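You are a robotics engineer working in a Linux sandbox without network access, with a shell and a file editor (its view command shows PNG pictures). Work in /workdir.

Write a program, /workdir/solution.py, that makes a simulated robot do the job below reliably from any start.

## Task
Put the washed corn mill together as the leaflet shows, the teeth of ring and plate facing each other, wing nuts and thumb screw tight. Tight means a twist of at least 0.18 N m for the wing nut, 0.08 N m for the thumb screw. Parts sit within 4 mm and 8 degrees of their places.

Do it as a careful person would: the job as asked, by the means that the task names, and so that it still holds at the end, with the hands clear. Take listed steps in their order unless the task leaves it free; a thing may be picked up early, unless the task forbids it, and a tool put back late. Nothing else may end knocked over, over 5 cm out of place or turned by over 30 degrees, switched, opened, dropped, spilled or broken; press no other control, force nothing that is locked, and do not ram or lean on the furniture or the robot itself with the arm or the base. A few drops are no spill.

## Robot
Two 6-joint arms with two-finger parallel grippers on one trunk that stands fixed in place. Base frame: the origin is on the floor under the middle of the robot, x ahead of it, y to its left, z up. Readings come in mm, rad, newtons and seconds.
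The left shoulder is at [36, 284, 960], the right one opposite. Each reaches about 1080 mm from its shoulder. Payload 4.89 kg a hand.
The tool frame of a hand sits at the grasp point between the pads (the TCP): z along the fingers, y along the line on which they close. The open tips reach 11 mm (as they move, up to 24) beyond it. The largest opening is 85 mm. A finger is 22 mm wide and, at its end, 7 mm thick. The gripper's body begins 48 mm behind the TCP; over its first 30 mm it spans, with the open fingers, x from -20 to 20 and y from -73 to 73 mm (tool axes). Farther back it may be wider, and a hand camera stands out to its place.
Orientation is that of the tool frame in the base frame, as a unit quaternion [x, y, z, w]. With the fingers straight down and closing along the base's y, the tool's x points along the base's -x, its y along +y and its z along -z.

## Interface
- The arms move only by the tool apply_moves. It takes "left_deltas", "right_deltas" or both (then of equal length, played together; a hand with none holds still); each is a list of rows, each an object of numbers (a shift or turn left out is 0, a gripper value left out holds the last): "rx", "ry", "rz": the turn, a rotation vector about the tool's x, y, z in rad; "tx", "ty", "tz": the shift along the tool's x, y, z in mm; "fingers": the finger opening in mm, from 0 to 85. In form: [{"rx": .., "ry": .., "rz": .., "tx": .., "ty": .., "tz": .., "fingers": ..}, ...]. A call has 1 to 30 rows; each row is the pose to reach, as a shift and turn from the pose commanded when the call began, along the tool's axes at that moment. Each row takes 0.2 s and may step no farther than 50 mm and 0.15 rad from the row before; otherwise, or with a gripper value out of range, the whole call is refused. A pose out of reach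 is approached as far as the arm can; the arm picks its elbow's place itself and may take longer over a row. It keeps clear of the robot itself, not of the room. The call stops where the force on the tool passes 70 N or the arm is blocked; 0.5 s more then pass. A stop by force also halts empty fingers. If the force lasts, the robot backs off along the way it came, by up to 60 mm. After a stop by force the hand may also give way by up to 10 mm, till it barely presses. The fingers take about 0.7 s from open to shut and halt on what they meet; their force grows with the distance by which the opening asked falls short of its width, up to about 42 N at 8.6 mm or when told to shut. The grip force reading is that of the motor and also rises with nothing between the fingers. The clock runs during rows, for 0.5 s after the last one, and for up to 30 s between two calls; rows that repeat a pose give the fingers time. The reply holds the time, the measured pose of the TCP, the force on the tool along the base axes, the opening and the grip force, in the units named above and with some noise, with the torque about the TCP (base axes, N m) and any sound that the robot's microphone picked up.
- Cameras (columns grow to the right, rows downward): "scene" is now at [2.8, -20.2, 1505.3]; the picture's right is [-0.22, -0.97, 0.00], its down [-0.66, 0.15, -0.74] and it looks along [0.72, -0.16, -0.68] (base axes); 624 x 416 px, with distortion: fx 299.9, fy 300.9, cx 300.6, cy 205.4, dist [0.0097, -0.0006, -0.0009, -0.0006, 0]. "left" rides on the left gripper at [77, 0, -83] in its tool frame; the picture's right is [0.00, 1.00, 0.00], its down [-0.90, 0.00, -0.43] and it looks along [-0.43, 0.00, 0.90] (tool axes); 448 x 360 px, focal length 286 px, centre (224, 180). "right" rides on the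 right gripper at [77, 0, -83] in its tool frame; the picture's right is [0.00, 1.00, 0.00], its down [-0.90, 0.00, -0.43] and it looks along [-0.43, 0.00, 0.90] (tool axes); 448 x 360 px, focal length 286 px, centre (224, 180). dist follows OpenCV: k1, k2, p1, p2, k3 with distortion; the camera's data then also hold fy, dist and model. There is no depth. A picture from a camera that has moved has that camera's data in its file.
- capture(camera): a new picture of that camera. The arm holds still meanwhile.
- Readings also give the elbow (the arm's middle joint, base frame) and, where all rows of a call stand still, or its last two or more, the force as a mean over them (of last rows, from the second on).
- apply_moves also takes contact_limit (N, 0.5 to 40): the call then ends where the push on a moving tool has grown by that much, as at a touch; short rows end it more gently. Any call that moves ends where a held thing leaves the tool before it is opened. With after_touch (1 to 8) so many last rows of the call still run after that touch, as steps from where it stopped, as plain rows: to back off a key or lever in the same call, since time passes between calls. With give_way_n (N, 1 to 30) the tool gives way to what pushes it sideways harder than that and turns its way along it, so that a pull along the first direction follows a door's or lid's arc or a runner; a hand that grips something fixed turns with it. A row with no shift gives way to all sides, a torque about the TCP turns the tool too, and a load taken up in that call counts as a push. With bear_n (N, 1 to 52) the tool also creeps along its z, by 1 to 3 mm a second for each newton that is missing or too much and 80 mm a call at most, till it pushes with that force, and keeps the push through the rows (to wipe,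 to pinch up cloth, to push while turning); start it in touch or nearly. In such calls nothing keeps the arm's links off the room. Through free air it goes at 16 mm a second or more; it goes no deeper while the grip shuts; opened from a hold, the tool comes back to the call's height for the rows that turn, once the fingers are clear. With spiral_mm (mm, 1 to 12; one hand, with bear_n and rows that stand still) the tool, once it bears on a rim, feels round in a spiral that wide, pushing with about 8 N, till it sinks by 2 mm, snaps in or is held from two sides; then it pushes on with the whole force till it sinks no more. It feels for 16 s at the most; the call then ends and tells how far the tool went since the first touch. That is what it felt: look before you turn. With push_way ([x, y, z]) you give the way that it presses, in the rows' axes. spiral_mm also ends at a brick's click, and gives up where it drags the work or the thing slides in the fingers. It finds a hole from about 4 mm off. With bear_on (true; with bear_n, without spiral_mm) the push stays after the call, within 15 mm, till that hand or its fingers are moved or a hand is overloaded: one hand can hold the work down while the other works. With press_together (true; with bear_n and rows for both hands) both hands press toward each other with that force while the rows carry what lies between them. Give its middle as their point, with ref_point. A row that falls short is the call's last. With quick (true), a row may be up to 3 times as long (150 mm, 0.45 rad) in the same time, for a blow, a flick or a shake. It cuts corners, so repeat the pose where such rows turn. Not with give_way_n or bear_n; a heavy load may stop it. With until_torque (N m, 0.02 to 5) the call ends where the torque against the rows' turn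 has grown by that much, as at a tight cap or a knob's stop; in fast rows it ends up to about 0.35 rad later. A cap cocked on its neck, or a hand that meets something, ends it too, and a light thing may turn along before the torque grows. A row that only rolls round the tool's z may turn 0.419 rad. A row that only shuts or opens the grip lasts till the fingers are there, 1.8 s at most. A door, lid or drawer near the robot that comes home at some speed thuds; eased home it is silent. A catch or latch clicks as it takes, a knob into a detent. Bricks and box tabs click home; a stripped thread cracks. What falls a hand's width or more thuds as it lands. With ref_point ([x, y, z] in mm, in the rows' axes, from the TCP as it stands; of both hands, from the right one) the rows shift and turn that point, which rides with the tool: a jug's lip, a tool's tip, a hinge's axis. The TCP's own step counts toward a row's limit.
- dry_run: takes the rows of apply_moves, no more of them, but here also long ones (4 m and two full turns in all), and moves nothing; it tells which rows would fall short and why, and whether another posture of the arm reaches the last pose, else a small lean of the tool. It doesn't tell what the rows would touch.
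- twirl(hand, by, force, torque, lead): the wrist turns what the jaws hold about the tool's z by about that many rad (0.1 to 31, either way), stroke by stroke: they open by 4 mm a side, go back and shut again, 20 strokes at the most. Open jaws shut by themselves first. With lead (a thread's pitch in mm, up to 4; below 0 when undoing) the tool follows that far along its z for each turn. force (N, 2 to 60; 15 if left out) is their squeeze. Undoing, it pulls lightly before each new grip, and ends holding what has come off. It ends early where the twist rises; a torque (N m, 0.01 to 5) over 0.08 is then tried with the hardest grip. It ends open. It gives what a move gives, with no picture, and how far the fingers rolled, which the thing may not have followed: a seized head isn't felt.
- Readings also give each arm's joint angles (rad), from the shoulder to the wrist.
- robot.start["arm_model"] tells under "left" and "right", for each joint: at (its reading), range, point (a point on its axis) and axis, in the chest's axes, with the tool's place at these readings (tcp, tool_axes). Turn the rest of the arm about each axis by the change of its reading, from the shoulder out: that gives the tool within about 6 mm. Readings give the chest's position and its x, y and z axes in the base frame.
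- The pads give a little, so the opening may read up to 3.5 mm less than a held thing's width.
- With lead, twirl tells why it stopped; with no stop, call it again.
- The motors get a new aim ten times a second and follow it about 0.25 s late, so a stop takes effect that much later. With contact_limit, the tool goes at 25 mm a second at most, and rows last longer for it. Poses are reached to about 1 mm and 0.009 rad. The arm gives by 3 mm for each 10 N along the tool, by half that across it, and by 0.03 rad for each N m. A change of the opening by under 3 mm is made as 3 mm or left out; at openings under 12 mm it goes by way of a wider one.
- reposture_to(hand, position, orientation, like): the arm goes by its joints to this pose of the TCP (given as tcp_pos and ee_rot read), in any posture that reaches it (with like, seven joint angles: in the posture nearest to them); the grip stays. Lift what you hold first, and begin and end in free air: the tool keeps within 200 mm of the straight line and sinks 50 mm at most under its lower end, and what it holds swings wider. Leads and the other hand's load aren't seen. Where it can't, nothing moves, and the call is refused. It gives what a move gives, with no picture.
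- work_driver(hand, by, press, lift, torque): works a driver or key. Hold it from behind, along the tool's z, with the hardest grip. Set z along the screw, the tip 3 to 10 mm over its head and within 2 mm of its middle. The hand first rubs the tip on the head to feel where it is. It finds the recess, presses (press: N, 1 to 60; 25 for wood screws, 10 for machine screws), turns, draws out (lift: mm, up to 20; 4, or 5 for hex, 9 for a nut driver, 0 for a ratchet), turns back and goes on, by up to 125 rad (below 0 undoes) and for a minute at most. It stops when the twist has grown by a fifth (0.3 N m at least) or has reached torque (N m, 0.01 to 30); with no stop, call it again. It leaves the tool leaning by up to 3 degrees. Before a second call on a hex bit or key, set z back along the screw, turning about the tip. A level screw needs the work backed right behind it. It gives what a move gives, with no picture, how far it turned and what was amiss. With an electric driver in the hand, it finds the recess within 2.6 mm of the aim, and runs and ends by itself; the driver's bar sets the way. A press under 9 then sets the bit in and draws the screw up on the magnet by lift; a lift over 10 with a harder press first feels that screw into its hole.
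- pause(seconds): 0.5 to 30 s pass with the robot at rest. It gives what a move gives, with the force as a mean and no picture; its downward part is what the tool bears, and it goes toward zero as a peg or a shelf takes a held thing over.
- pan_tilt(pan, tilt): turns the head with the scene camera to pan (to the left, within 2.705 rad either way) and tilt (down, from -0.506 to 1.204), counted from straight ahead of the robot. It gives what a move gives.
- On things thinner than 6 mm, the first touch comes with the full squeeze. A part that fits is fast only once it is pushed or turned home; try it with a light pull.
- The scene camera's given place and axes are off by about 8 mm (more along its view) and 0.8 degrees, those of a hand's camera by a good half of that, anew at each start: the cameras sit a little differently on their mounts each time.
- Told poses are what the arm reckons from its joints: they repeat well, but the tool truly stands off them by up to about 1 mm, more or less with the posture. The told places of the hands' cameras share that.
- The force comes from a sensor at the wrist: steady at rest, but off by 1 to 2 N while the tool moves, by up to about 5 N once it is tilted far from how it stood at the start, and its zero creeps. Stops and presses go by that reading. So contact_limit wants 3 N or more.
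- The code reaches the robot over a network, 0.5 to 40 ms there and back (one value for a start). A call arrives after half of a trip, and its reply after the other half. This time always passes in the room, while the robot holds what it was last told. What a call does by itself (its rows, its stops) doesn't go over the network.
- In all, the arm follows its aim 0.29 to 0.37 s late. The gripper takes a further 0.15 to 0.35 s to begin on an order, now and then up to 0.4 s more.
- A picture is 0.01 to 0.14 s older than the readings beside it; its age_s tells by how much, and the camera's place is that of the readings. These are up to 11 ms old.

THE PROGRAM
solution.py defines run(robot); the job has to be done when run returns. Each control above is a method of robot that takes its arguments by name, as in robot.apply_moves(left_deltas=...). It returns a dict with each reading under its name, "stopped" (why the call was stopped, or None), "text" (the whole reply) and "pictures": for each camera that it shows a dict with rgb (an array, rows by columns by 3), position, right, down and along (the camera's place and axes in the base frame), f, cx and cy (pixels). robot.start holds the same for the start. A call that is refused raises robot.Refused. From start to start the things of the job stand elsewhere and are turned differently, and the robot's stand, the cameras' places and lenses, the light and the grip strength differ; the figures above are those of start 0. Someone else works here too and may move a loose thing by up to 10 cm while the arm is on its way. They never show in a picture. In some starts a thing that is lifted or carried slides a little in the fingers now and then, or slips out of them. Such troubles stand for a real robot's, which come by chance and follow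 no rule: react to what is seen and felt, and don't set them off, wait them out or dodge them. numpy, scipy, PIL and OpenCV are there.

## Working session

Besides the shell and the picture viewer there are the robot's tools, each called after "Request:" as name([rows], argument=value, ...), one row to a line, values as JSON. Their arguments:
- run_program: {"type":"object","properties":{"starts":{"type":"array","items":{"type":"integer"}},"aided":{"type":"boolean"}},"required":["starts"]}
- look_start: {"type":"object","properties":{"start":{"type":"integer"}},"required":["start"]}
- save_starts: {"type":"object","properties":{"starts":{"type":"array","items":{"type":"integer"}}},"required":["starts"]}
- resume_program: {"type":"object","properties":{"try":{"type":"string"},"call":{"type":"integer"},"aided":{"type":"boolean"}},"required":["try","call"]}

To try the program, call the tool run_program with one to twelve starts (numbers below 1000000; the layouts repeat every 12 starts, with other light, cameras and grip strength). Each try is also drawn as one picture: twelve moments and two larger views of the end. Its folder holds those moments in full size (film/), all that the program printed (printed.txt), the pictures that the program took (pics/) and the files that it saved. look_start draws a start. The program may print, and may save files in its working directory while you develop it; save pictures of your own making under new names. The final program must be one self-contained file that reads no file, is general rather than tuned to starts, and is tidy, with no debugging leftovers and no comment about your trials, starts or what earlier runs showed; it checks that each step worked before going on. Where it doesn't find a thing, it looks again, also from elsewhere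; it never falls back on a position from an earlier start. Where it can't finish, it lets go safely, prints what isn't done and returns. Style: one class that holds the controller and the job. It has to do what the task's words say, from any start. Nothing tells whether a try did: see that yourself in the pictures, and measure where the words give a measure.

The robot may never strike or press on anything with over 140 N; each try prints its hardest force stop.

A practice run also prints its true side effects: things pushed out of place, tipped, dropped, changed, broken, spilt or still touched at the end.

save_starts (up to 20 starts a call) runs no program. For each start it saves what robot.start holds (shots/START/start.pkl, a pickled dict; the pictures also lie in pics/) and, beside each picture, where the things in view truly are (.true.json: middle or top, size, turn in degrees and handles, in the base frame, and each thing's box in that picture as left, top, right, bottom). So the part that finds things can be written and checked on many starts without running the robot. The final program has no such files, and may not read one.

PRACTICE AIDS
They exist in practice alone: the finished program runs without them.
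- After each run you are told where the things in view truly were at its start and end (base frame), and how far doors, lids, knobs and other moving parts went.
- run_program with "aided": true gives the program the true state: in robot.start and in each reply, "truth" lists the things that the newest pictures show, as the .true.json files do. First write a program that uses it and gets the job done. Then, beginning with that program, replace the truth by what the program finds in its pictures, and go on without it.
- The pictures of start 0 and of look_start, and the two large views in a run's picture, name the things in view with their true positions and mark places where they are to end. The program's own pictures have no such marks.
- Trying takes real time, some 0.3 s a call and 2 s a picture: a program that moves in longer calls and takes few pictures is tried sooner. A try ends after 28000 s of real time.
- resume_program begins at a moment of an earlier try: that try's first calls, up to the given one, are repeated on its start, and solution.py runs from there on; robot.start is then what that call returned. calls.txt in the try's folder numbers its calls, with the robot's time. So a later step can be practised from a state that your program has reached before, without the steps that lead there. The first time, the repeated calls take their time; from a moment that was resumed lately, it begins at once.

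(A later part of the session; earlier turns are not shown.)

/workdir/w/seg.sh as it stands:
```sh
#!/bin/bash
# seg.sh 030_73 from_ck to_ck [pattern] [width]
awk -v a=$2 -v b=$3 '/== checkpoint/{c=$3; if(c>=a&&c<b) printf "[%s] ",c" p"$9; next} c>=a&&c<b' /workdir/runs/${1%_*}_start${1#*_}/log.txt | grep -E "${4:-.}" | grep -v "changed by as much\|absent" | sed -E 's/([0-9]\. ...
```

```bash
cd /workdir && cat src/j_job.py src/i_threads.py src/h_handling.py
```

```text
    # -------------------------------------------------------------------------------- the job

    def bring(self, part, aside=False):
        """Takes a part to its seat, or else to a place on the table from where it can go there.
        Where no hand can get at it, it makes room."""
        self.map_obstacles(part)
        plan, to_seat = self.plan_move(part, aside)
        if plan is None or len(part.misses) > 3 and part.steps % 4 == 0:
            hindrance = None if aside or plan else self.hindrance(part)
            if hindrance is None:
                self.push_aside(part)
            else:
                self.put_aside(hindrance)
            return
        for visit in (plan.take, plan.put):
            self.find_ways(visit, self.best_way_out)
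        try:
            self.take(part, plan.take)
            if to_seat:
                self.put(plan.put)
            else:
                self.lay_down(plan.put)
        except Setback as setback:
            distrust(part.kind, plan.take.grasp, 0.15 if isinstance(setback, Mishap) or part.misses else 1.5)
            raise

    def put_aside(self, part):
        self.locate(part)
        part.fitted = False
        self.bring(part, aside=True)
        self.examine(part)

    def in_the_way(self, part):
        """The loose parts that lie close to a part's way into its seat."""
        way = cKDTree(self.sweep_of(part))
        return [loose for loose in self.loose_parts(but=part)
                if way.query(apply(loose.pose, loose.kind.coarse))[0].min() < 45]

    def recover(self):
        """Gets the hands into free air, and lays down what they hold."""
        for hand in self.hands:
            self.get_clear(hand)
        self.check_hold()
        if self.hold is None:
            return
        hold = self.hold
        grasp = SimpleNamespace(held=hold.held, tool=inverse(hold.held), grip=hold.grasp.grip, sound=True, cost=0)
        kind = with_grasps(SimpleNamespace(**vars(hold.part.kind)), [grasp])
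        leans = [0 * Z] + [0.6 * direction(azimuth * DEG, np.pi / 2) for azimuth in range(0, 360, 90)]
        stops = self.stopovers(kind, [grasp.tool[:3, :3] @ unit(lean - Z) for lean in leans])
        for stop in sorted(stops, key=lambda stop: stop.cost + stop.least[HANDS.index(hold.hand), 0]):
            site = stop.make()
            plan = self.plan_carry(site, site, [hold.hand])
            if plan is not None:
                self.lay_down(plan.put)
                return
        raise Setback(f"there is nowhere to lay the {kind.name} down")

    def advance(self, part):
        """Looks at a part and does the next thing that it needs."""
        if self.is_near_seat(part):
            self.inspect(part)
        if part.fitted:
            if not part.tight:
                self.tighten(part)
                self.doubted.append(part)
            return
        for loose in self.in_the_way(part):
            self.put_aside(loose)
        if not self.is_near_seat(part):
            self.examine(part)
            if self.is_near_seat(part):
                return
        self.bring(part)

    def undone(self):
        return [part for part in self.parts if not (part.fitted and part.tight)]

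    def work(self):
        """Goes through the leaflet. A part is left behind only when it is seen to be in place."""
        while self.doubted or self.undone():
            part = (self.doubted or self.undone())[0]
            part.steps += 1
            step_begins(self, part)  #DBG
            if part.steps > PATIENCE:
                raise Setback(f"the {part.kind.name} could not be fitted")
            try:
                self.recover()
                if self.doubted:
                    self.locate(self.doubted.pop(0))
                else:
                    self.advance(part)
            except (Setback, self.robot.Refused) as setback:
                print(f"Setback: {setback}.")

    def withdraw(self):
        """Leaves the hands empty and clear of the work."""
        try:
            self.recover()
            for hand in self.hands:
                self.travel(hand, FOLDED)
        except (Setback, self.robot.Refused) as setback:
            print(f"Setback: {setback}.")

    def assemble(self):
        try:
            self.get_bearings()
            self.work()
        except (Setback, self.robot.Refused) as setback:
            print(f"Giving up: {setback}.")
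        self.withdraw()
        names = [part.kind.name for part in self.undone()]
        print("Not done: " + ", ".join(names) if names else "The mill is put together.")

    # -------------------------------------------------------------------------------- threads

    def plan_turning(self, part):
        """A hand and a tool pose, as upright as can be, in which the fingers straddle the seated
        nut or screw and the wrist has a whole stroke before it."""
        thread, options = part.thread, []
        centre = self.seat_of(part)[0][:3, 3] + thread.high * Z
        for lean, hand, swerve in itertools.product(np.arange(0, 25, 2), self.hands, (0, 0.4, -0.4, 1, -1)):
            homeward = apply(MIRROR[hand], ARM_BASE) - centre
            back = direction(np.arctan2(homeward[1], homeward[0]) + swerve, lean * DEG)
            tool = frame(-back, Y, centre + (tip_reach(thread.fork) + thread.low - thread.high) * back)
            joints = joints_for(hand, tool)
            if joints is not None:
                unwound = joints[5] * (1 if hand == "left" else -1) - STROKE / 2
                options.append((lean + 6 * strain(joints), hand, tool @ turn(unwound * Z)))
        boxes = hand_boxes(thread.fork, thread.fork)
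        for _, hand, start in sorted(options, key=by_score):
            tools = [shift(height * Z) @ start @ turn(roll * Z) @ shift(-lift * Z)
                     for roll in np.linspace(0, STROKE, 12) for height, lift in ((0, 0), (8, OVER_THE_WINGS))]
            if all(self.posture_at(hand, 1, tool) is not None and self.hand_clearance(tool, boxes, 2) >= 2
                   for tool in tools):
                print("  turning", hand, round(np.arccos(-start[2, 2]) / DEG), joints_for(hand, start))  #DBG
                return hand, start
        raise Setback(f"no hand can turn the {part.kind.name}")

    def twist(self, hand, centre):
        """The torque with which a part on an upright thread resists being tightened."""
        return (self.torque(hand) + np.cross(self.tool(hand)[:3, 3] - centre, self.force(hand)) / 1000)[2]

    def roll(self, hand, angle, step=0.39, **options):
        """Rolls the tool round its fingers. Gives the angle by which it fell short."""
        goal, count = self.aim[hand] @ turn(angle * Z), int(abs(angle) / step) + 1
        self.send(hand, [goal @ turn(-left * Z) for left in np.linspace(angle, 0, count + 1)[1:]], **options)
        return wrap(turn_of(inverse(self.aim[hand]) @ goal)[2] - angle / 2) + angle / 2

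    def turn_firmly(self, part, hand):
        """Grips the wings and turns them bit by bit until they resist well beyond what counts as
        tight. Gives the angle turned."""
        thread, centre, angle = part.thread, part.pose[:3, 3], 0.0
        self.follow(hand, [self.aim[hand] @ shift((thread.low - thread.high) * Z)])
        at_rest = self.twist(hand, centre)
        self.set_fingers(hand, 0)
        while angle < PLAY and self.twist(hand, centre) - at_rest < 1.9 * thread.twist:
            angle += 0.04
            self.send(hand, [self.aim[hand] @ turn(0.04 * Z)] * 3)
            print("   firm", round(angle, 2), round(self.twist(hand, centre) - at_rest, 3), self.torque(hand), self.force(hand), self.opening(hand))  #DBG
        reached = self.twist(hand, centre)
        self.set_fingers(hand, thread.fork)
        part.tight = reached - self.twist(hand, centre) > 1.5 * thread.twist
        print("   released", reached - self.twist(hand, centre))  #DBG
        return angle

    def tighten(self, part):
        """Runs a nut or screw down between loose fingers, half a turn to the stroke, and turns it
        tight."""
        thread, seat = part.thread, self.seat_of(part)[0]
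        self.map_obstacles(part)
        hand, start = self.plan_turning(part)
        start = shift((part.pose - seat)[:3, 3] * (0.5, 0.5, 0)) @ start
        wings = start[:3, :3].T @ part.pose[:3, 0]
        angle, height = np.arctan2(wings[1], wings[0]) % np.pi, part.pose[2, 3] - seat[2, 3]
        over = shift(-OVER_THE_WINGS * Z)
        self.map_obstacles()
        self.set_fingers(hand, thread.fork)
        self.reach_in(hand, shift(height * Z) @ start @ turn(angle * Z) @ over)
        for _ in range(26):
            tool = shift(height * Z) @ start @ turn(angle * Z)
            self.carry(hand, [tool], step=5, contact_limit=8)
            short = self.roll(hand, STROKE - angle, 0.36 if height > 2 else 0.15, until_torque=0.7 * thread.twist)
            print("   stroke", round(height, 1), round(angle / DEG), round(short / DEG), self.force(hand), self.torque(hand), self.opening(hand))  #DBG
            turned = np.pi - angle - short
            if self.state["stopped"]:
                turned = max(turned, 0.0)
                self.roll(hand, angle + turned - (STROKE - short))
                turned += self.turn_firmly(part, hand)
                short = STROKE - angle - turned
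            angle = (angle + turned + 0.05) % np.pi - 0.05
            height = 0.0 if part.tight else max(height - thread.pitch * turned / (2 * np.pi), 0.0)
            part.pose = frame(Z, (start @ turn(angle * Z))[:3, 1], (*part.pose[:2, 3], seat[2, 3] + height))
            self.follow(hand, [self.aim[hand] @ over])
            if part.tight:
                break
            self.roll(hand, angle - (STROKE - short))
        self.get_clear(hand)
        if not part.tight:
            raise Setback(f"the {part.kind.name} does not get tight")

    # ------------------------------------------------------------------------------- handling

    def check_hold(self):
        """Notices by the fingers' opening that a part has slipped. What is still caught between
        them is let go if it has next to no way to fall."""
        hold = self.hold
        if hold is None:
            return
        if self.state["stopped"]:
            self.state = self.robot.pause(seconds=0.8)
        part, opening = hold.part, self.opening(hold.hand)
        if opening > max(hold.opening - 4, hold.opening / 2):
            return
        part.pose = self.tool(hold.hand) @ hold.held
        aloft = (part.pose - set_on_floor(part.kind, part.pose, self.bench))[2, 3] > 20
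        if opening > 2 and aloft and not self.is_near_seat(part):
            hold.opening, hold.slid = opening, np.inf
            raise Mishap(f"the {part.kind.name} has turned in the fingers")
        self.hold, part.fell, part.last_seen = None, True, apply(part.pose, part.kind.shape.middle)
        seat = self.seat_of(part)[0] if part is self.undone()[0] else None
        if seat is not None and norm((part.pose - seat)[:2, 3]) < 70 + part.clear and (part.pose - seat)[2, 3] > -30:
            self.doubt_last_part()
            self.doubted.insert(0, part)
            part.pose = part.pose if self.is_near_seat(part) else seat
        else:
            part.pose = None if aloft else part.pose
        self.draw_back(hold)
        raise Mishap(f"the {part.kind.name} slipped out of the fingers")

    def doubt_last_part(self):
        self.doubted = [part for part in self.parts if part.fitted][-1:]

    def carry(self, hand, waypoints, step=20.0, contact_limit=14):
        """Moves the tool gently among the things, where it is not meant to touch any."""
        arrived = self.follow(hand, waypoints, step, contact_limit=contact_limit)
        self.check_hold()
        if not arrived:
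            raise Setback("the hand was held up")

    def go_to(self, hand, side, tool):
        self.take_turn(hand)
        arrived = self.travel(hand, joints_for(hand, tool, side))
        self.check_hold()
        if not arrived:
            raise Setback("the arm did not get through")

    def reach_in(self, hand, tool):
        """Takes an empty hand from free air to a pose among the things."""
        way = self.best_way_out(hand, 1, tool, self.opening(hand), 1.0)
        if way is None:
            raise Setback("the hand finds no way in")
        self.go_to(hand, 1, way[-1])
        self.carry(hand, [way[0], tool])

    def get_clear(self, hand):
        """Takes a hand that is among the things out into free air."""
        for _ in range(6):
            tool, opening, load = self.tool(hand), self.opening(hand), self.load(hand)
            if self.may_travel(hand, self.joints(hand), opening, load):
                return
            least = self.hand_clearance(tool, hand_boxes(opening, opening), 3.0) - 0.5
            way = (self.best_way_out(hand, self.side(hand), tool, opening, least, load=load)
                   or self.best_way_out(hand, self.side(hand), tool, opening, least))
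            self.follow(hand, way or [self.eased(hand)], step=8, contact_limit=15)

    def eased(self, hand):
        """The tool pose, a short step away, that gains arm and hand the most room."""
        tool, boxes = self.tool(hand), hand_boxes(self.opening(hand), self.opening(hand))

        def room(there):
            joints = postures_for(hand, there, self.side(hand))[0]
            return (3 * min(self.arm_leeway(hand, *arm_chain(hand, joints)), 8) - strain(joints)
                    + self.hand_clearance(there, boxes, 20) + 0.3 * (there - tool)[:3, 3] @ (Z - tool[:3, 2]))

        return max((shift(12 * unit(way)) @ tool for way in itertools.product((-1, 0, 1), repeat=3)), key=room)

    def touch_down(self, hand):
        """Lets finger tips that are just above the table sink until they brush it."""
        tips = apply(self.tool(hand), corners_of(*hand_boxes(self.opening(hand), self.opening(hand))))
        height = (tips[:, 2] - floor_under(self.bench, tips)).min()
        if not self.follow(hand, [shift(-min(height + 3, 7) * Z) @ self.aim[hand]], step=0.6, contact_limit=3):
            self.follow(hand, [shift(1.5 * Z) @ self.aim[hand]])
        print("  touch down", round(height, 1), self.force(hand))  #DBG

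    def take(self, part, visit):
        """Picks a part up, after a last look from just above it."""
        hand, kind, width = visit.hand, part.kind, visit.grasp.grip.width
        self.map_obstacles()
        self.set_fingers(hand, width + ROOM_TO_OPEN)
        self.go_to(hand, visit.side, visit.empty[-1])
        self.check_places(self.loose_parts(), [self.picture(hand)])
        way = polyline([visit.tool] + visit.empty, 15)
        near = [tool for tool in way if apart(tool, visit.tool) < 40]
        self.carry(hand, way[len(near) - 1:][::-1])
        view = self.picture(hand)
        blockers = self.neighbours(part, visit.tool[:3, 3])
        doubt = (1.2, 1.2, 0.3, 0.003, 0.003, 0.5 / kind.shape.radius)
        seen = fit_pose(kind.shape, part.pose, [view], doubt, (4, 3, 2, 1.2, 0.8), blockers)
        shown = support(kind.shape, seen, [view], blockers)
        correction = seen @ inverse(part.pose)
        self.sort_out([view], part)  #DBG
        print("  pre-grasp", round(shown, 2), round(likeness(kind, seen, [view], blockers), 2), (seen - part.pose)[:3, 3], turn_of(correction) / DEG, err(self, kind, seen))  #DBG
        show(view, [(kind.shape, seen)], blockers)  #DBG
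        if shown < SHOWN_ENOUGH or difference(kind, seen, part.pose) > 6:
            raise Setback(f"the {kind.name} is no longer where it was")
        tool = correction @ visit.tool
        part.misses.append(visit)
        if not self.follow(hand, [correction @ there for there in near[-2::-1]] + [tool], 5, contact_limit=8):
            if apart(self.tool(hand), tool) > 2.5:
                raise Setback(f"the fingers did not get round the {kind.name}")
            self.follow(hand, [self.aim[hand] @ shift(-Z)])
        elif lies_low(kind, seen):
            self.touch_down(hand)
        print("  at grasp", six_of(inverse(tool) @ self.tool(hand)), self.force(hand))  #DBG
        self.set_fingers(hand, 0)
        print("  closed", width, self.opening(hand), self.state[hand + "_gripper_force"], self.force(hand))  #DBG
        least = np.clip(width - 4.5, 1.5, 8 if visit.grasp.grip.rough else OPEN)
        if not least < self.opening(hand) < width + 3.5:
            self.set_fingers(hand, width + ROOM_TO_OPEN)
            raise Setback(f"the fingers did not close well on the {kind.name}")
        self.hold = SimpleNamespace(part=part, hand=hand, held=inverse(self.tool(hand)) @ seen,
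                                    grasp=visit.grasp, opening=self.opening(hand), slid=0.0)
        part.fell = part.fitted = False
        self.map_obstacles(part)
        if not self.follow(hand, [correction @ visit.loaded[0]], step=5, contact_limit=20):
            self.check_hold()
            self.let_go(visit)
            raise Setback(f"the {kind.name} does not come free")
        part.misses = []
        self.carry(hand, visit.loaded[1:], step=12)
        print("  lifted", self.opening(hand), self.force(hand), self.torque(hand))  #DBG

    def look_in_hand(self):
        """Measures how the held part sits between the fingers. Gives the picture and its drift.

        One picture tells little about distance and tilt, so these are left as they are unless the
        part has plainly slid."""
        hold, shape = self.hold, self.hold.part.kind.shape
        view = self.picture(hold.hand)
        where, middle = view.tool @ hold.held, view.tool[:3, 3]
        drift = self.drift(view, [(shape, where)])
        blockers = [(solid_, drift @ there) for solid_, there in self.neighbours(hold.part, middle, 200)]
        note_known(view, blockers)
        expected = tally(shape, where, [view], blockers)[1]
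        if expected < 0.35 * tally(shape, where, [view])[1]:
            print("  in hand hidden")  #DBG
            return view, drift
        sight = frame(middle + 15 * view.tool[:3, 2] - view.pose[:3, 3], view.tool[:3, 1], middle)

        def fitted(start, doubt):
            there = fit_pose(shape, start, [view], doubt, (6, 4, 3, 2, 1.2, 0.8), blockers, sight)
            return support(shape, there, [view], blockers, 0.8 * expected), there

        as_before = support(shape, where, [view], blockers) + 0.03, where
        shown, where = max(as_before, fitted(where, (1.5, 1.0, 0.08, 0.02, 0.004, 0.02)), key=by_score)
        kept = shown  #DBG
        if shown < STILL_THERE:
            best = max((fitted(view.tool @ slid @ hold.held, (2, 1.0, 2, 0.03, 0.05, 0.03))
                        for slid in SLIDES), key=by_score)
            if best[0] > 1.6 * shown:
                shown, where = best
        held = inverse(view.tool) @ where
        print("  in hand", round(kept, 2), round(shown, 2), (held - hold.held)[:3, 3], turn_of(held @ inverse(hold.held)) / DEG, err(self, hold.part.kind, where))  #DBG
        show(view, [(shape, where)], blockers)  #DBG
        if shown < SHOWN_ENOUGH:
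            hold.slid = np.inf
        else:
            hold.slid += norm((held @ inverse(hold.held))[:3] @ (0, 0, 15, 1) - 15 * Z)
            hold.held = held
        return view, drift

    def drift(self, view, blockers):
        """The shift, across the line of sight, between where the mill is reckoned to be and where
        a near picture shows it."""
        fixed = [(MILL, self.bench)] + [(part.kind.shape, part.pose) for part in self.parts if part.fitted]

        def place(x, where):
            return shift(x) @ inverse(view.pose) @ where

        sightings = [(view, shape, partial(place, where=where),
                      blockers + [item for item in fixed if item[1] is not where]) for shape, where in fixed]
        return shift(view.pose[:3, :3] @ fit_edges(sightings, (0.6, 0.6, 0.03), (3, 2, 1.2, 0.8)))

    def line_up(self):
        """Looks at the held part before its seat. Gives the tool pose that puts it there."""
        (view, drift), hold = self.look_in_hand(), self.hold
        where = view.tool @ hold.held
        tool = nearest_alike(hold.part, drift @ self.seat_of(hold.part)[0], where) @ inverse(hold.held)
        clearance = self.hand_clearance(tool, hand_boxes(hold.opening, hold.opening + ROOM_TO_OPEN), 0)
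        print("  drift", drift[:3, 3], "clearance", round(clearance, 1))  #DBG
        if (hold.slid > (4.5 if hold.part.thread else 25) or clearance < -2.5
                or self.posture_at(hold.hand, self.side(hold.hand), tool) is None):
            raise Mishap(f"the {hold.part.kind.name} has slid too far in the fingers")
        return tool

    def push_home(self, tool):
        """Pushes the held part into its seat, feeling round for the way where it is held up."""
        hand, part = self.hold.hand, self.hold.part
        seat, out = self.seat_of(part)
        lead = seat[:3, 3] + ((apply(seat, part.kind.shape.corners) - seat[:3, 3]) @ out).min() * out
        home = (part.guided - part.thread.started / 2 if part.thread
                else min(0.72 * part.guided, 4.0) if out[2] > 0.9 else 1.8)
        across = frame(out, tool[:3, 1] + 0.1 * tool[:3, 0])[:3, :2]
        gap = part.guided + 1
        for number, offset in enumerate(PECKS):
            goal = shift(across @ offset) @ tool
            self.follow(hand, [shift((gap + 3) * out) @ goal], contact_limit=12)
            skew = (self.tool(hand) - goal)[:3, :3] @ apply(inverse(tool), lead)
            goal = shift((skew @ out) * out - skew) @ goal
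            self.follow(hand, [shift(depth * out) @ goal for depth in (gap + 2, home - (5 if part.thread else 9))],
                        step=1.0 if part.thread else 2.5, contact_limit=4 if part.thread else min(6 + 3 * number, 12))
            gap = (self.tool(hand) - goal)[:3, 3] @ out
            print("  pushed", offset, "gap", round(gap, 1), "skew", round(norm(skew), 1), (self.tool(hand) - goal)[:3, 3] - gap * out, self.force(hand))  #DBG
            self.check_hold()
            if gap < home:
                return
            self.follow(hand, [shift(3 * out) @ self.aim[hand]])
            if number % 8 == 0:
                tool = self.line_up()
        self.doubt_last_part()
        raise Setback(f"the {part.kind.name} does not go in")

    def put(self, visit):
        """Carries the held part to its seat, pushes it home and lets go of it."""
        hand, part = visit.hand, self.hold.part
        out = self.seat_of(part)[1]
        self.go_to(hand, visit.side, visit.loaded[-1])
        self.look_in_hand()
        self.carry(hand, visit.loaded[-2::-1])
        try:
            tool = self.line_up()
            if part.clear > part.guided + 15:
                self.carry(hand, [shift(gap * out) @ tool for gap in (part.clear, part.guided + 8)],
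                           step=5, contact_limit=8)
                tool = self.line_up()
            self.push_home(tool)
        except Setback:
            if self.hold is not None:
                back = (visit.loaded[0] - self.aim[hand])[:3, 3] @ out
                self.follow(hand, [shift(back * out) @ self.aim[hand]], step=5, contact_limit=25)
            raise
        self.let_go(visit)

    def let_go(self, visit):
        hold, self.hold = self.hold, None
        hold.part.pose, hold.part.last_seen = self.tool(hold.hand) @ hold.held, visit.pose[:3, 3]
        self.draw_back(hold, [self.aim[hold.hand] @ inverse(visit.tool) @ visit.empty[0], *visit.empty])

    def draw_back(self, hold, planned=()):
        """Opens the fingers and draws them away from what they held."""
        hand, opening = hold.hand, max(hold.opening, hold.grasp.grip.width - 3) + ROOM_TO_OPEN
        self.set_fingers(hand, opening)
        tool = self.aim[hand]
        least = self.hand_clearance(tool, hand_boxes(opening, opening), 3.0) - 0.5
        way = self.best_way_out(hand, self.side(hand), tool, opening, least,
                                left=apply(hold.held, hold.part.kind.coarse))
        self.map_obstacles()
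        self.carry(hand, way or list(planned))

    def lay_down(self, visit):
        """Carries the held part to a place on the table and sets it down."""
        hand, kind = visit.hand, self.hold.part.kind
        self.go_to(hand, visit.side, visit.loaded[-1])
        self.carry(hand, visit.loaded[-2::-1])
        self.look_in_hand()
        tool = set_on_floor(kind, visit.tool @ self.hold.held, self.bench) @ inverse(self.hold.held)
        if self.follow(hand, [shift(4 * Z) @ tool], step=5, contact_limit=5):
            self.follow(hand, [shift(-3 * Z) @ tool], step=1, contact_limit=4)
        print("  laid", (self.tool(hand) - tool)[:3, 3], self.force(hand))  #DBG
        self.let_go(visit)

    def push_aside(self, part):
        self.map_obstacles(part)
        push = self.plan_push(part)
        self.map_obstacles()
        self.set_fingers(push.hand, 0)
        self.go_to(push.hand, push.side, push.way_in[0])
        self.carry(push.hand, push.way_in[1:], contact_limit=8)
        went = self.follow(push.hand, [push.end], step=4, contact_limit=10)
        part.pose = shift((self.tool(push.hand) - push.way_in[-1])[:3, 3]) @ part.pose
        self.carry(push.hand, push.way_out if went else push.way_in[::-1])
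```

```bash
cd /workdir && w/seg.sh 034_114 500 900 "closed|lifted|Setback|stopped|plan|in hand|laid|pushed" 190 | head -90
```

```text
 closed 23.6 23.6 35.1 [0.7 -0.1 -0.4]
 lifted 23.6 [-0.3 0.5 -2] [-0.08 -0.02 -0.03]
 in hand 0.58 0.58 [-0.14 -0.42 0.11] [0.6 -0.28 0.11] at [-111.3 139.8 36.7] up [0.01 0.01 1]
 laid [-0.04 -0.15 0.11] [0.5 0.4 0.1]
 plan r 3.8 w26 ox4 d7.0 | lean40 az-179 s1 c6.0 | lean44 az-90 s1 c5.3
 closed 26 24.8 35.1 [1.9 -2.7 -2]
[568] apply_moves stopped in row 3 (right hand): the held thing left the tool; the commanded pose is now the measured one
Setback: the crank slipped out of the fingers.
 plan r 3.7 w26 ox-4 d11.0 | lean55 az179 s1 c6.0 | lean29 az-90 s1 c3.8
 closed 26 24.8 34.6 [3.7 -3.4 -1.7]
 lifted 24.8 [2.6 -2.6 -4.3] [0.17 -0.09 0.28]
[647] apply_moves stopped in row 9 (right hand): the held thing left the tool; the commanded pose is now the measured one
Setback: the crank slipped out of the fingers.
Setback: the thumb screw seems to have been moved.
 closed 24.6 25.6 34.7 [0.8 0.5 -0.8]
 lifted 25.6 [0.9 0.4 -3.1] [-0.1 0.14 0.01]
 in hand 0.53 0.53 [-0.43 -0.52 0.62] [0.61 0.21 -0.08] at [-141.5 -140.1 57.1] up [0 -1 0.03]
 laid [0.49 -0.01 -0.92] [3.5 -3.3 -3.3]
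 plan r 4.0 w26 ox-2 d7.0 | lean28 az-89 s1 c5.7 | lean59 az-90 s1 c5.3
 closed 26 24.8 34.1 [0.7 0.5 -1.4]
 lifted 24.8 [0.7 1.9 -3.9] [-0.17 0.1 0.06]
[717] apply_moves heard: thud|stopped in row 28 (right hand): the held thing left the tool; the commanded pose is now the measured one
Setback: the crank slipped out of the fingers.
[744] apply_moves stopped in row 1 (right hand): the held thing left the tool; the commanded pose is now the measured one
[745] apply_moves stopped in row 1 (right hand): the held thing left the tool; the commanded pose is now the measured one
 closed 8 8.8 34.9 [1.6 -0.9 -1.8]
 lifted 8.8 [2.6 -1.4 -3.7] [0.26 0.16 0.19]
 in hand 0.53 0.53 [0.02 -0.2 -0.08] [0.66 0.21 0.42] at [-102.6 278.2 33.1] up [-1 -0.01 -0.03]
 laid [-0.82 -0.19 2.66] [0.9 1.5 -3.1]
 closed 24.6 25.6 34.5 [-1.8 -0.1 0.2]
[780] apply_moves stopped in row 4 (left hand): the held thing left the tool; the commanded pose is now the measured one
Setback: the crank slipped out of the fingers.
 closed 24.6 25.6 34.7 [-1.7 -0.1 -0.4]
 lifted 25.6 [-1.8 0.6 -2.4] [-0.14 -0.16 0.04]
 in hand 0.49 0.49 [-1.57 0.32 -0.08] [0 -0.19 0.7] at [-141.2 -140 58] up [0 -1 0.04]
 laid [-0.97 0.1 -0.07] [7.2 1.5 4.4]
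 plan r 4.1 w26 ox2 d7.0 | lean28 az89 s1 c5.7 | lean59 az-90 s1 c5.2
 closed 26 24.8 35.2 [0.4 1 -0.2]
 lifted 24.8 [0.6 1 -2.7] [-0.16 0.09 -0.1]
 in hand 0.62 0.62 [0.48 0.68 0.34] [0.18 0.28 0.25] at [-30.2 -230.6 119.6] up [-0.01 0 1]
 in hand 0.63 0.63 [0 0 0] [0 0 0] at [-0.3 -200.5 105.2] up [-0.01 0 1]
 pushed [0 0] gap -0.7 skew 0.1 [0.4 0 0] [1.8 0.5 -3.1]
 closed 23.6 24.0 34.7 [0.8 1.7 -0.8]
 lifted 24.0 [0.5 1.2 -2.1] [-0.18 0.08 0]
[854] apply_moves stopped in row 10 (right hand): the held thing left the tool; the commanded pose is now the measured one
Setback: the thumb screw slipped out of the fingers.
 plan r 7.2 w23 ox-9 d4.5 | lean56 az-67 s1 c2.0 | lean45 az-178 s1 c4.7
 closed 23.6 24.0 35.2 [0.3 3.5 -1.9]
 lifted 24.0 [0.4 3.3 -3.3] [0.08 0.18 0.16]
 in hand 0.64 0.64 [0.26 -0.07 0.2] [0.39 0.01 -0.28] at [-60.3 -130.5 205.5] up [0.03 -0.01 1]
 in hand 0.65 0.65 [0 0 0] [0 0 0] at [-1.2 -128.8 197.1] up [0.03 -0.01 1]
 pushed [0 0] gap 7.7 skew 0.1 [-0.08 0 0] [3.7 -2.4 -1.7]
[945] apply_moves stopped in row 9 (right hand): the torque grew by the amount asked; the commanded pose is now the measured one
[946] apply_moves stopped in row 2 (right hand): the held thing left the tool; the commanded pose is now the measured one
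```

```bash
cd /workdir && cp -r src /tmp/src_bak8 && cp -r src w/src_034 && cat src/a_geometry.py src/b_models.py
```

```text
"""Puts the corn mill together with two arms, the head camera and the two hand cameras.

Lengths are in mm, angles in rad, and poses are 4 x 4 matrices in the robot's base frame unless
their name says otherwise. The bench frame has its origin on the table top under the face of the
mill's flange: x points to the back of the table, y along the barrel toward its mouth, z up.
"""
import bisect
import itertools
from functools import partial
from types import SimpleNamespace

import cv2
import numpy as np
from scipy.ndimage import gaussian_filter
from scipy.sparse.csgraph import dijkstra
from scipy.spatial import ConvexHull, cKDTree
from scipy.spatial.transform import Rotation

X, Y, Z = np.eye(3)
HANDS = ("left", "right")
DEG = np.pi / 180
BOX_CORNERS = np.array(list(itertools.product((0, 1), repeat=3)))


# ---------------------------------------------------------------------------------------- poses

def unit(v):
    v = np.asarray(v, float)
    return v / np.maximum(np.linalg.norm(v, axis=-1, keepdims=True), 1e-12)


def norm(v):
    return np.linalg.norm(v, axis=-1)


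def by_score(item):
    return item[0]


def pose(axes=None, origin=(0, 0, 0)):
    matrix = np.eye(4)
    if axes is not None:
        matrix[:3, :3] = axes
    matrix[:3, 3] = origin
    return matrix


def shift(vector):
    return pose(None, vector)


def turn(rotation_vector, about=(0, 0, 0)):
    axes = cv2.Rodrigues(np.asarray(rotation_vector, float))[0]
    return pose(axes, about - axes @ about)


def spin(axis, angle):
    c, s = np.cos(angle), np.sin(angle)
    return np.array((((1, 0, 0), (0, c, -s), (0, s, c)), ((c, 0, s), (0, 1, 0), (-s, 0, c)),
                     ((c, -s, 0), (s, c, 0), (0, 0, 1)))[axis])


def inverse(matrix):
    return pose(matrix[:3, :3].T, -matrix[:3, :3].T @ matrix[:3, 3])


def apply(matrix, points):
    return np.asarray(points) @ matrix[:3, :3].T + matrix[:3, 3]


def turn_of(matrix):
    return Rotation.from_matrix(matrix[:3, :3]).as_rotvec()


def small_move(six):
    """The pose for a shift (first three numbers) and a rotation vector (last three)."""
    return shift(six[:3]) @ turn(six[3:])


def six_of(matrix):
    return np.r_[matrix[:3, 3], turn_of(matrix)]


def apart(a, b):
    return norm(a[:3, 3] - b[:3, 3])


def frame(z, y, origin=(0, 0, 0)):
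    """The pose with the given z axis whose y axis is as near as can be to the given one."""
    z = unit(z)
    x = unit(np.cross(y, z))
    return pose(np.c_[x, np.cross(z, x), z], origin)


def angle_between(a, b):
    return float(np.arccos(np.clip(unit(a) @ unit(b), -1, 1)))


def swing(a, b):
    """The rotation vector of the shortest turn that takes direction a to direction b."""
    axis = np.cross(a, b)
    if norm(axis) < 1e-9:
        axis = np.cross(a, X if abs(unit(a)[0]) < 0.9 else Y)
    return unit(axis) * angle_between(a, b)


def direction(azimuth, lean):
    """The unit vector that leans from straight up toward an azimuth."""
    return np.array([np.sin(lean) * np.cos(azimuth), np.sin(lean) * np.sin(azimuth), np.cos(lean)])


def wrap(angle, period=2 * np.pi):
    return (angle + period / 2) % period - period / 2


def corners_of(low, high):
    return (low[:, None] + (high - low)[:, None] * BOX_CORNERS).reshape(-1, 3)


def box_distance(points, low, high):
    """Signed distances of points from boxes that are square to the axes; arrays broadcast."""
    beyond = np.maximum(low - points, points - high)
    return norm(np.maximum(beyond, 0)) + np.minimum(beyond.max(axis=-1), 0)


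# --------------------------------------------------------------------------------------- solids

def hull(points, paint, crease=50 * DEG):
    """A convex piece: its corners, face planes, triangles, and edges with their two normals."""
    points = np.asarray(points, float)
    shape = ConvexHull(points)
    normals = shape.equations[:, :3]
    face, corner = np.nonzero(shape.neighbors > np.arange(len(normals))[:, None])
    other = shape.neighbors[face, corner]
    bend = np.einsum("ij,ij->i", normals[face], normals[other])
    edges = np.stack([points[shape.simplices[face, (corner + 1) % 3]],
                      points[shape.simplices[face, (corner + 2) % 3]],
                      normals[face], normals[other]], axis=1)
    real = bend < 0.99999
    distinct = np.unique(shape.equations.round(4), axis=0, return_index=True)[1]
    return SimpleNamespace(corners=points[shape.vertices], planes=shape.equations[distinct],
                           triangles=points[shape.simplices], edges=edges[real],
                           sharp=bend[real] < np.cos(crease), paint=paint, bore=None)


def block(xs, ys, zs, paint, bevel=0.0):
    corners = np.array(list(itertools.product(xs, ys, zs)), float)
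    if not bevel:
        return hull(corners, paint)
    inward = bevel * np.sign(corners.mean(axis=0) - corners)
    return hull(np.vstack([corners + inward * (1 - axis) for axis in (X, Y, Z)]), paint)


def slab(axis, span, outline, paint):
    """A convex outline, given in the two other coordinates, drawn out along axis 0, 1 or 2."""
    return hull([np.insert(np.array(p, float), axis, end) for p in outline for end in span], paint)


def rod(axis, stations, widths, paint, at=(0, 0), bore=None, floor=0.0):
    """A round piece along axis 0, 1 or 2, with a diameter (and bore) at each of its stations."""
    def circles(places, diameters):
        count = 4 * int(np.ceil(np.sqrt(np.max(diameters)) * 1.3))
        angles = np.arange(count) * 2 * np.pi / count
        circle = np.c_[np.cos(angles), np.sin(angles)] / 2
        return np.vstack([np.insert(circle * width + at, axis, place, axis=1)
                          for place, width in zip(places, np.broadcast_to(diameters, len(places)))])

    piece = hull(circles(stations, widths), paint)
    if bore is not None:
        piece.bore = hull(circles((stations[0] + floor, *stations[1:]), bore), paint)
    return piece


def depth_in(piece, points):
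    """How deep points lie in a piece's material; below zero outside of it."""
    depth = -(points @ piece.planes[:, :3].T + piece.planes[:, 3]).max(axis=1)
    return np.minimum(depth, -depth_in(piece.bore, points)) if piece.bore else depth


def thin_out(points, spacing):
    return points[np.unique(np.floor(points / spacing), axis=0, return_index=True)[1]]


def skin_of(piece, spacing):
    """Points spread over a piece's surface."""
    points = []
    for a, b, c in np.vstack([piece.triangles] + ([piece.bore.triangles] if piece.bore else [])):
        a, b, c = min(((a, b, c), (b, c, a), (c, a, b)), key=lambda t: norm(t[1] - t[2]))
        along = np.linspace(0, 1, int(max(norm(b - a), norm(c - a)) / spacing) + 2)[:, None, None]
        across = np.linspace(b, c, int(norm(c - b) / spacing) + 2)
        points.append((a + along * (across - a)).reshape(-1, 3))
    points = np.vstack(points)
    if piece.bore:
        probes = 0.3 * np.array(list(itertools.product((-1, 1), repeat=3)))
        points = points[np.any([depth_in(piece, points + p) > 0 for p in probes], axis=0)]
    return points


def solid(pieces, spacing=1.5):
    """A thing made of convex pieces, with points along its edges. A piece without paint only
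    takes up room."""
    edges = np.vstack([p.edges for p in pieces if p.paint]
                      + [p.bore.edges[p.bore.sharp] for p in pieces if p.bore])
    sharp = np.concatenate([p.sharp for p in pieces if p.paint])
    rim = np.arange(len(edges)) >= len(sharp)
    sharp = np.r_[sharp, np.ones(rim.sum(), bool)]
    lengths = norm(edges[:, 1] - edges[:, 0])
    counts = np.maximum(1, np.round(lengths / spacing)).astype(int)
    index = np.repeat(np.arange(len(edges)), counts)
    share = np.concatenate([(np.arange(n) + 0.5) / n for n in counts])[:, None]
    points = edges[index, 0] * (1 - share) + edges[index, 1] * share
    outside = np.all([depth_in(p, points) < 0.05 for p in pieces], axis=0)
    index, points = index[outside], points[outside]
    corners = np.vstack([p.corners for p in pieces])
    middle = (corners.min(axis=0) + corners.max(axis=0)) / 2
    for piece in pieces:
        piece.middle = (piece.corners.min(axis=0) + piece.corners.max(axis=0)) / 2
        piece.radius = norm(piece.corners - piece.middle).max()
    return SimpleNamespace(
        pieces=pieces, points=points, tangents=unit(edges[index, 1] - edges[index, 0]),
        normals=edges[index, 2:], sharp=sharp[index], rim=rim[index],
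        lengths=(lengths / counts)[index], corners=corners[ConvexHull(corners).vertices],
        middle=middle, radius=norm(corners - middle).max(), spacing=spacing, skin=None)


def skin(shape):
    if shape.skin is None:
        shape.skin = thin_out(np.vstack([skin_of(p, shape.spacing) for p in shape.pieces]),
                              shape.spacing)
    return shape.skin


def crossing(piece, eye, rays):
    """Where rays from an eye enter and leave a convex piece, in multiples of their lengths."""
    height = (piece.planes[:, :3] @ eye + piece.planes[:, 3])[:, None]
    slope = piece.planes[:, :3] @ rays.T
    slope[np.abs(slope) < 1e-9] = 1e-9
    where = -height / slope
    return np.where(slope < 0, where, 0).max(axis=0), np.where(slope > 0, where, 1e9).min(axis=0)


def first_hit(shape, eye, rays, graze=0.0):
    """For unit rays: the distance to the solid (inf for a miss) and the piece that is met."""
    nearest, met = np.full(len(rays), np.inf), np.full(len(rays), -1)
    for number, piece in enumerate(shape.pieces):
        toward = piece.middle - eye
        near = np.nonzero(toward @ toward - (rays @ toward) ** 2 < piece.radius ** 2)[0]
        if not len(near):
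            continue
        enter, leave = crossing(piece, eye, rays[near])
        if piece.bore:
            first, last = crossing(piece.bore, eye, rays[near])
            enter = np.where((first < enter + 0.01) & (last > enter), last, enter)
        hit = (leave > enter + graze + 0.02) & (enter < nearest[near])
        nearest[near[hit]], met[near[hit]] = enter[hit], number
    return nearest, met


def hidden_by(shape, eye, points):
    sight = points - eye
    return first_hit(shape, eye, unit(sight), graze=0.3)[0] < norm(sight) - 0.6


# ------------------------------------------------------------------------- the mill and its parts

TABLE_TOP = 740.0
AXIS = 149.8  # the height of the barrel's axis
STUD_X, STUD_Y, STUD_FOOT, STUD_TOP = 52.2, 58.6, AXIS - 24.4, AXIS - 3.3
THROAT_Y, THROAT_TOP = -45.1, AXIS + 41.4
RACK_X, RACK_TOP, BOARD_TOP = -205.1, 7.6, 10.3
RING_DROP = 12.5  # how much lower the ring hangs on the shaft than on its spigot
LEAFLET_LEAN = 0.47
WORK_AREA = np.arange(-290, 280, 3), np.arange(-540, 530, 3)
ROUND_THE_MILL = (95, 55), (150, 50), (205, 50), (265, 55)  # azimuths and leans to look from, in degrees
ON_THE_MILL = np.arange(-90, 91, 5), np.arange(-190, 170, 5), np.arange(60, 300, 5)
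PERCHED = 55.0  # a part whose middle is higher than this does not lie on the table
SAFE_AREA = np.array([(-170, -400), (30, 300)])  # what falls here stays on the table and in reach
SCAN_POINTS = np.array([(-180, -90, 0), (-180, -270, 0), (-180, -450, 0), (50, -430, 0), (50, -220, 0),
                        (-180, 90, 0), (-180, 270, 0), (50, 300, 0), (50, 130, 0)], float)
FLOORS = (((RACK_X - 32.7, RACK_X + 32.7), (-348.3, 270.9), (0, RACK_TOP)),  # rack
          ((-64.9, 64.9), (-119.7, 85.7), (0, BOARD_TOP)),                   # mill's board
          ((20.2, 69), (-314.6, -255.2), (0, 7.6)))                          # foot of crank stand


def room_boxes(leaflet):
    """What stands round the mill's end of the table, as (pose, low, high) in the bench frame."""
    level = pose()
    stairs = shift((0, -369, 577)) @ turn(0.574 * X)
    pump_leaflet = shift((142, 386, 0)) @ turn(LEAFLET_LEAN * Y)
    boxes = [(level, (-295, -548, -740), (520, 915, 0)),          # table
             (level, (-360, 950, -740), (600, 1500, 1200)),       # side wall
             (level, (-250, 535, 0), (40, 900, 175)),             # pump
             (level, (-215, 363, 0), (5, 540, 26)),               # tray and impeller
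             (pump_leaflet, (0, -215, 0), (12, 215, 305)),
             (leaflet, (-10, -222, 0), (12, 222, 310)),
             (stairs, (-101, -1500, -3), (600, 1500, 400)),       # stringers
             (stairs, (-250, -1500, 105), (600, 1500, 1200))]     # treads and railing
    boxes += [(level, *np.transpose(spans)) for spans in FLOORS]
    return (np.array([inverse(b[0]) for b in boxes]), np.array([b[1] for b in boxes], float),
            np.array([b[2] for b in boxes], float))


def mill_body():
    on_axis = (0, AXIS)
    column = [((-89.6, 20), (-38.4, 20)), ((-73.7, 48.5), (-48.4, 48.5)),
              ((-70.1, 100), (-44.4, 100)), ((-76.3, 128.2), (-28.5, 128.2))]
    pieces = [rod(1, (-84, 7.1), 37, "steel", on_axis, bore=33),
              rod(1, (-90.5, -5.9), 45.8, "steel", on_axis, bore=35, floor=7),
              rod(1, (-5.9, 0), 61.7, "steel", on_axis, bore=35),
              rod(1, (-105.1, -90), 27.6, "steel", on_axis, bore=14.7),
              rod(2, (AXIS + 12, THROAT_TOP), 42, "steel", (0, THROAT_Y), bore=31),
              block((-37.9, 37.9), (-98.1, -30.8), (9, 20), "steel", 1),
              block(*FLOORS[1], "pine"), rod(2, (BOARD_TOP, 14.3), 60, "pine", (0, 21), bore=51)]
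    pieces += [slab(0, (-9, 9), low + high, "steel") for low, high in itertools.pairwise(column)]
    for s in (1, -1):
        pieces += [block((s * 44.1, s * 60.4), (-10, 70), (AXIS - 33.7, STUD_FOOT), "steel", 1),
                   block((s * 22, s * 60.4), (-13.4, -0.7), (AXIS - 33.7, AXIS - 6.5), "steel", 1),
                   rod(2, (STUD_FOOT, STUD_TOP), 5.4, "steel", (s * STUD_X, STUD_Y))]
    return solid(pieces, 2)


def stands():
    """The drying rack with its slots and cradles, and the stands for crank and hopper."""
    pieces = [block(*FLOORS[0], "pine"), block(*FLOORS[2], "pine"),
              rod(2, (RACK_TOP, 19), 15.4, "pine", (RACK_X, -325.6), bore=7),
              block((34.5, 54.7), (-273.5, -258.5), (7, 147), "pine"),
              rod(1, (-312.3, -273), 13.7, "pine", (44.6, 135.4)),
              rod(2, (0, 20), 58, "pine", (-86, -319.5), bore=32)]
    pieces += [block((RACK_X - 16, RACK_X + 16), (y - 2.4, y + 2.4), (RACK_TOP, 21), "pine")
               for y in (28.3, 14.9, -37.2, -49.5)]
    chocks = (((15, 22.7), (18, 25), 13), ((15, 22.7), (-47, -40), 13), ((12, 18), (152, 203), 12),
              ((8, 14), (-105, -89), 11), ((9, 15), (-157, -145), 11))
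    pieces += [block(RACK_X + s * np.array(xs), ys, (RACK_TOP, top), "pine")
               for xs, ys, top in chocks for s in (1, -1)]
    return solid(pieces, 2.5)


def grip(at, across, width, play=4.0, cost=0.0, rough=False):
    """A place to hold a part by; its middle may lie up to `play` beside that of the pads. A rough
    grip is good enough to move a part on the table, but not to seat it."""
    return SimpleNamespace(at=np.array(at, float), across=across, width=width, play=play, cost=cost,
                           rough=rough)


def rough(at, across, width, play=0.0):
    return grip(at, across, width, play, cost=6, rough=True)


def slanting_grips(shape, angles):
    """Rough grips from corner to corner of a part that lies with its y axis upright."""
    for angle in angles:
        across = spin(1, angle * DEG) @ X
        along = shape.corners @ across
        ends = np.array([shape.corners[np.abs(along - end) < 0.3].mean(axis=0)
                         for end in (along.min(), along.max())]) * (1, 0, 1)
        offset = norm(np.cross(ends[1] - ends[0], across)) / 2
        if offset < 9.5:
            yield grip(ends.mean(axis=0), across, np.ptp(along), 9.5 - offset, 5 + offset / 3, True)


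def tilts(toward, *degrees):
    """Directions that lean from z toward another axis."""
    return [np.cos(tilt * DEG) * Z + np.sin(tilt * DEG) * toward for tilt in degrees]


def kind_of(name, pieces, rests, grips, round_=False, twins=(), spacing=1.5, teeth=0, handy=1, slants=(),
            brinks=()):
    """A kind of part. Rests are the directions in it that can point up while it lies still; the
    first `handy` ones are those to lay it down in. Let go with a brink pointing up, it tips into one
    of them. Twins are the half turns that leave it looking the same, teeth the side of z
    that has them."""
    shape = solid(pieces, spacing)
    cell = np.sqrt(shape.radius) / 3.2
    return SimpleNamespace(name=name, shape=shape, cell=cell, points=thin_out(skin(shape), 0.8 * cell),
                           coarse=thin_out(skin(shape), 1.6 * cell), grasps=None,
                           paint=pieces[0].paint, paints={p.paint for p in pieces} - {None},
                           rests=unit(rests), grips=grips + list(slanting_grips(shape, slants)),
                           round=round_, teeth=teeth, handy=handy,
                           brinks=brinks,
                           twins=[pose()] + [turn(np.pi * axis) for axis in twins])


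def part_kinds():
    wing = [(6, 2.3), (17, 9.5), (17, 19), (15.5, 20.6), (8.4, 20.6), (6, 13)]
    yield kind_of("auger", [rod(2, (-93.8, 94.2), 13.6, "steel"),
                         rod(2, (-30.3, 53.6), 18.6, "steel"), rod(2, (-24, 47.5), 25, None),
                         rod(2, (-21, -20), 31.6, None), rod(2, (43.5, 44.5), 31.6, None)],
               [X], [grip((0, 0, 73), X, 14, 0), grip((0, 0, -50), X, 14, 8, cost=2), rough((0, 0, -77), X, 14)],
               round_=True, spacing=2)
    yield kind_of("ring", [rod(2, (0, 6.6), 58, "iron", bore=39.6)], [X, Z, -Z],
               [grip((0, 0, 3.3), X, 58, 9.5), rough((22.7, 0, 3.3), X, 12.6), rough((24.4, 0, 3.3), Z, 6.6)],
               round_=True, teeth=1)
    yield kind_of("plate", [rod(2, (0, 6.6), 58, "iron", bore=16.4),
                         rod(2, (6.6, 18.5), 24, "iron", bore=16.4)],
               [Z, X, (0.47, 0, -0.88), -Z, (1, 0, 0.3), (1, 0, -0.3)],
               [grip((0, 0, 3.3), X, 58, 8), grip((0, 0, 13), X, 24, 8), rough((23, 0, 3.3), Z, 6.6)],
               round_=True, teeth=-1, handy=2)
    yield kind_of("collar", [rod(2, (-7.8, 7.8), 21.8, "brass", bore=15)], [X, Z],
               [grip((0, 0, 0), X, 21.8, 7), grip((0, 0, 0), Z, 15.6, cost=2)], round_=True, twins=[X], spacing=1,
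               slants=(25, 50))
    yield kind_of("yoke", [block((-64.2, 64.2), (-10.8, 10.8), (0, 8.8), "steel"),
                        block((-10.7, 10.7), (-8.7, 8.7), (6, 36.7), "steel", 1.3),
                        rod(1, (-12.3, 30.8), 7.2, "steel", (0, 24)),
                        rod(1, (8.7, 14.1), 15.7, "brass", (0, 24)),
                        rod(1, (30.8, 40), 21.3, "brass", (0, 24))]
               + [rod(2, (8, 8.81), 7.3, "steel", (s * STUD_X, 0)) for s in (1, -1)],
               [Z, (0, 1, 0.1), (0, -0.4, 0.9), (0, -0.6, -0.8), (0.46, 0, -0.89), (-0.46, 0, -0.89)],
               [grip((0, 0, 25), X, 21.4), grip((0, 35.4, 24), X, 21.3, cost=2)]
               + [grip((x, 0, z), Y, 21.6, 0, abs(x) / 9) for x in (27, -27, 42, -42) for z in (6, 8.5)]
               + [rough((x, 0, 4.4), Z, 8.8) for x in (26, -26, 44, -44)]
               + [grip((x, 0, 5.5), spin(2, skew) @ Y, 21.6 + 27 * abs(skew), 8, 4 + 8 * abs(skew), True)
                  for x in (31, -31) for skew in (-0.45, -0.25, -0.12, 0.12, 0.25, 0.45)])
    yield kind_of("wing nut", [rod(2, (0, 11.7), 15, "brass", bore=6.4)]
               + [slab(1, (-1.8, 1.8), [(s * x, z) for x, z in wing], "brass") for s in (1, -1)],
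               [Y, Z, -Z, (0, 0.87, -0.5), (0.34, 0.93, 0.1), (-0.34, 0.93, 0.1)],
               [grip((0, 0, 14.3), X, 34, 8), rough((0, 0, 5), Y, 15), rough((0, 0, 17), Y, 3.6, 6)],
               twins=[Z], spacing=1, handy=2, slants=(20, 40, 55, 90, -55, -40, -20))
    yield kind_of("spacer", [rod(2, (-6.1, 6.1), 27.2, "nylon", bore=16.5)], [X, Z],
               [grip((0, 0, 0), X, 27.2, 8), grip((0, 0, 0), Z, 12.2, cost=2)], round_=True, twins=[X], spacing=1,
               slants=(20, 40, 60))
    yield kind_of("crank", [rod(1, (-70.5, -52.3, -24.6, -3.7), (18.2, 25.4, 23.8, 15.8), "red",
                             (0, -100)),
                         rod(1, (-9.7, 9.7), 26, "steel", bore=16),
                         rod(2, (9, 23.9), 15.8, "steel", bore=8.3),
                         block((-6.4, 6.4), (-1, 7), (-100, -10), "steel", 1),
                         rod(1, (-3.7, 6.5), 20, "steel", (0, -100))],
               [(0, -1, 0.033), (1, 0, -0.03), (-1, 0, -0.03)],
               [grip((0, 0, 0), spin(1, roll * DEG) @ X, 26) for roll in (0, 11, -11)]
               + [grip((0, -6, 0), X, 26, cost=0.3)]
               + [rough((0, -40, -100), across, 24.6) for across in (X, Z)]
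               + [rough((0, 3, -62), X, 12.8), rough((0, 3, -50), Y, 8)], brinks=tilts(-Y, 60, 70, 78))
    yield kind_of("thumb screw", [block((-11.7, 11.7), (-2.4, 2.4), (3.6, 19), "brass", 0.8),
                               rod(2, (0, 3.2), 12.4, "brass"), rod(2, (-9.4, 0), 5.3, "steel")],
               [(0, 0.97, -0.23), (0, 0.94, 0.34), (0.35, 0.92, -0.15), (-0.35, 0.92, -0.15), Z],
               [grip((0, 0, 10), X, 23.6, 9)], twins=[Z], spacing=1, slants=(30, 60, 80, -80, -60, -30))
    yield kind_of("hopper", [rod(2, (15, 61.4), (40, 97.8), "steel", bore=(23.8, 92)),
                          rod(2, (0, 15), 30, "steel", bore=23.8),
                          rod(2, (61.4, 76), 97.8, "steel", bore=92)],
               [Z, -Z, (0.87, 0, 0.48)], [grip((46.8, 0, 69), X, 4.2), rough((0, 0, 6), X, 30, 7)],
               brinks=tilts(X, 80, 100), round_=True, spacing=2)
    yield kind_of("lid", [rod(2, (7.7, 12.5), 99.8, "red"), rod(2, (0, 7.7), 88, "red"),
                       rod(2, (12.5, 20), 17.8, "red"),
                       rod(2, (20, 23, 33.6, 35.6), (17.8, 23.6, 23.6, 18.6), "red")],
               [Z, -Z, (0.5, 0, -0.87)], [grip((0, 0, 28.3), X, 23.6), rough((37, 0, 6.25), Z, 12.5, 7)],
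               brinks=tilts(X, 25, 40, 55), round_=True, spacing=2)
    yield kind_of("cup", [rod(2, (0, 35.2), (46.7, 60.4), "blue", bore=(42.8, 57), floor=3)],
               [Z, -Z, (0.98, 0, 0.19)],
               [grip((0, 0, 33), X, 60), rough((0, 0, 17.6), Z, 35.2), rough((0, 0, 9), X, 54, 7)],
               brinks=tilts(X, 20, 100), round_=True)


MILL, STANDS = mill_body(), stands()
KINDS = {part.name: part for part in part_kinds()}
SEARCH_ORDER = ("cup", "lid", "crank", "hopper", "ring", "yoke", "auger", "plate", "spacer",
                "wing nut", "thumb screw", "collar")
RING_IN_RACK = frame(Y, Z, (RACK_X - 1, 18.4, 36.6))
STANDS_HOLD = {"crank": shift((44.6, -299.4, 134.8)) @ turn(0.02 * X), "ring": RING_IN_RACK}


# A threaded part is started this deep. It is run down by fingers that stand `fork` apart, with
# their tips `low` over its base, and tightened to its twist (N m) with the tips `high` over it.
NUT_THREAD = SimpleNamespace(started=5.3, pitch=1.0, fork=22.0, low=9.0, high=14.0, twist=0.18)
SCREW_THREAD = SimpleNamespace(started=2.7, pitch=1.0, fork=18.0, low=8.0, high=8.0, twist=0.08)


def leaflet_steps():
    """The parts in the leaflet's order. Each has its seat and the way out of it, in the frame of
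    the bench or of the part that it sits on, and the length over which it is guided there."""
    def part(name, seat, out, guided, clear=0.0, on=None, thread=None):
        return SimpleNamespace(kind=KINDS[name], seat=seat, out=out, guided=guided, on=on,
                               clear=max(clear, guided) + 10, thread=thread,
                               pose=None, last_seen=None, doubted_at=-np.inf, dead_ends=[], misses=[],
                               fell=False, fitted=False, tight=thread is None, steps=0)

    def on_axis(y, sag=0.3):
        return frame(Y, Z, (0, y, AXIS - sag))

    crank = part("crank", shift((0, -127, AXIS - 0.3)), -Y, 29, clear=33)
    hopper = part("hopper", shift((0, THROAT_Y, THROAT_TOP - 15)), Z, 15)
    return [part("auger", on_axis(-50.5), Y, 82, clear=153),
            part("ring", on_axis(0), Y, 7.1, clear=43.5),
            part("plate", on_axis(7.5, 0.9), Y, 36),
            part("collar", on_axis(33.8, 0.9), Y, 17.5),
            part("yoke", shift((0, STUD_Y, STUD_FOOT)), Z, 21.1),
            *[part("wing nut", shift((s * STUD_X, STUD_Y, STUD_FOOT + 8.8)), Z, 12.3, thread=NUT_THREAD)
              for s in (1, -1)],
            part("spacer", on_axis(-111.2), -Y, 41, clear=45),
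            crank,
            part("thumb screw", shift(23.9 * Z), Z, 9.4, on=crank, thread=SCREW_THREAD),
            hopper,
            part("lid", shift(68.3 * Z), Z, 7.7, on=hopper),
            part("cup", shift((0, 21, BOARD_TOP)), Z, 4)]
```

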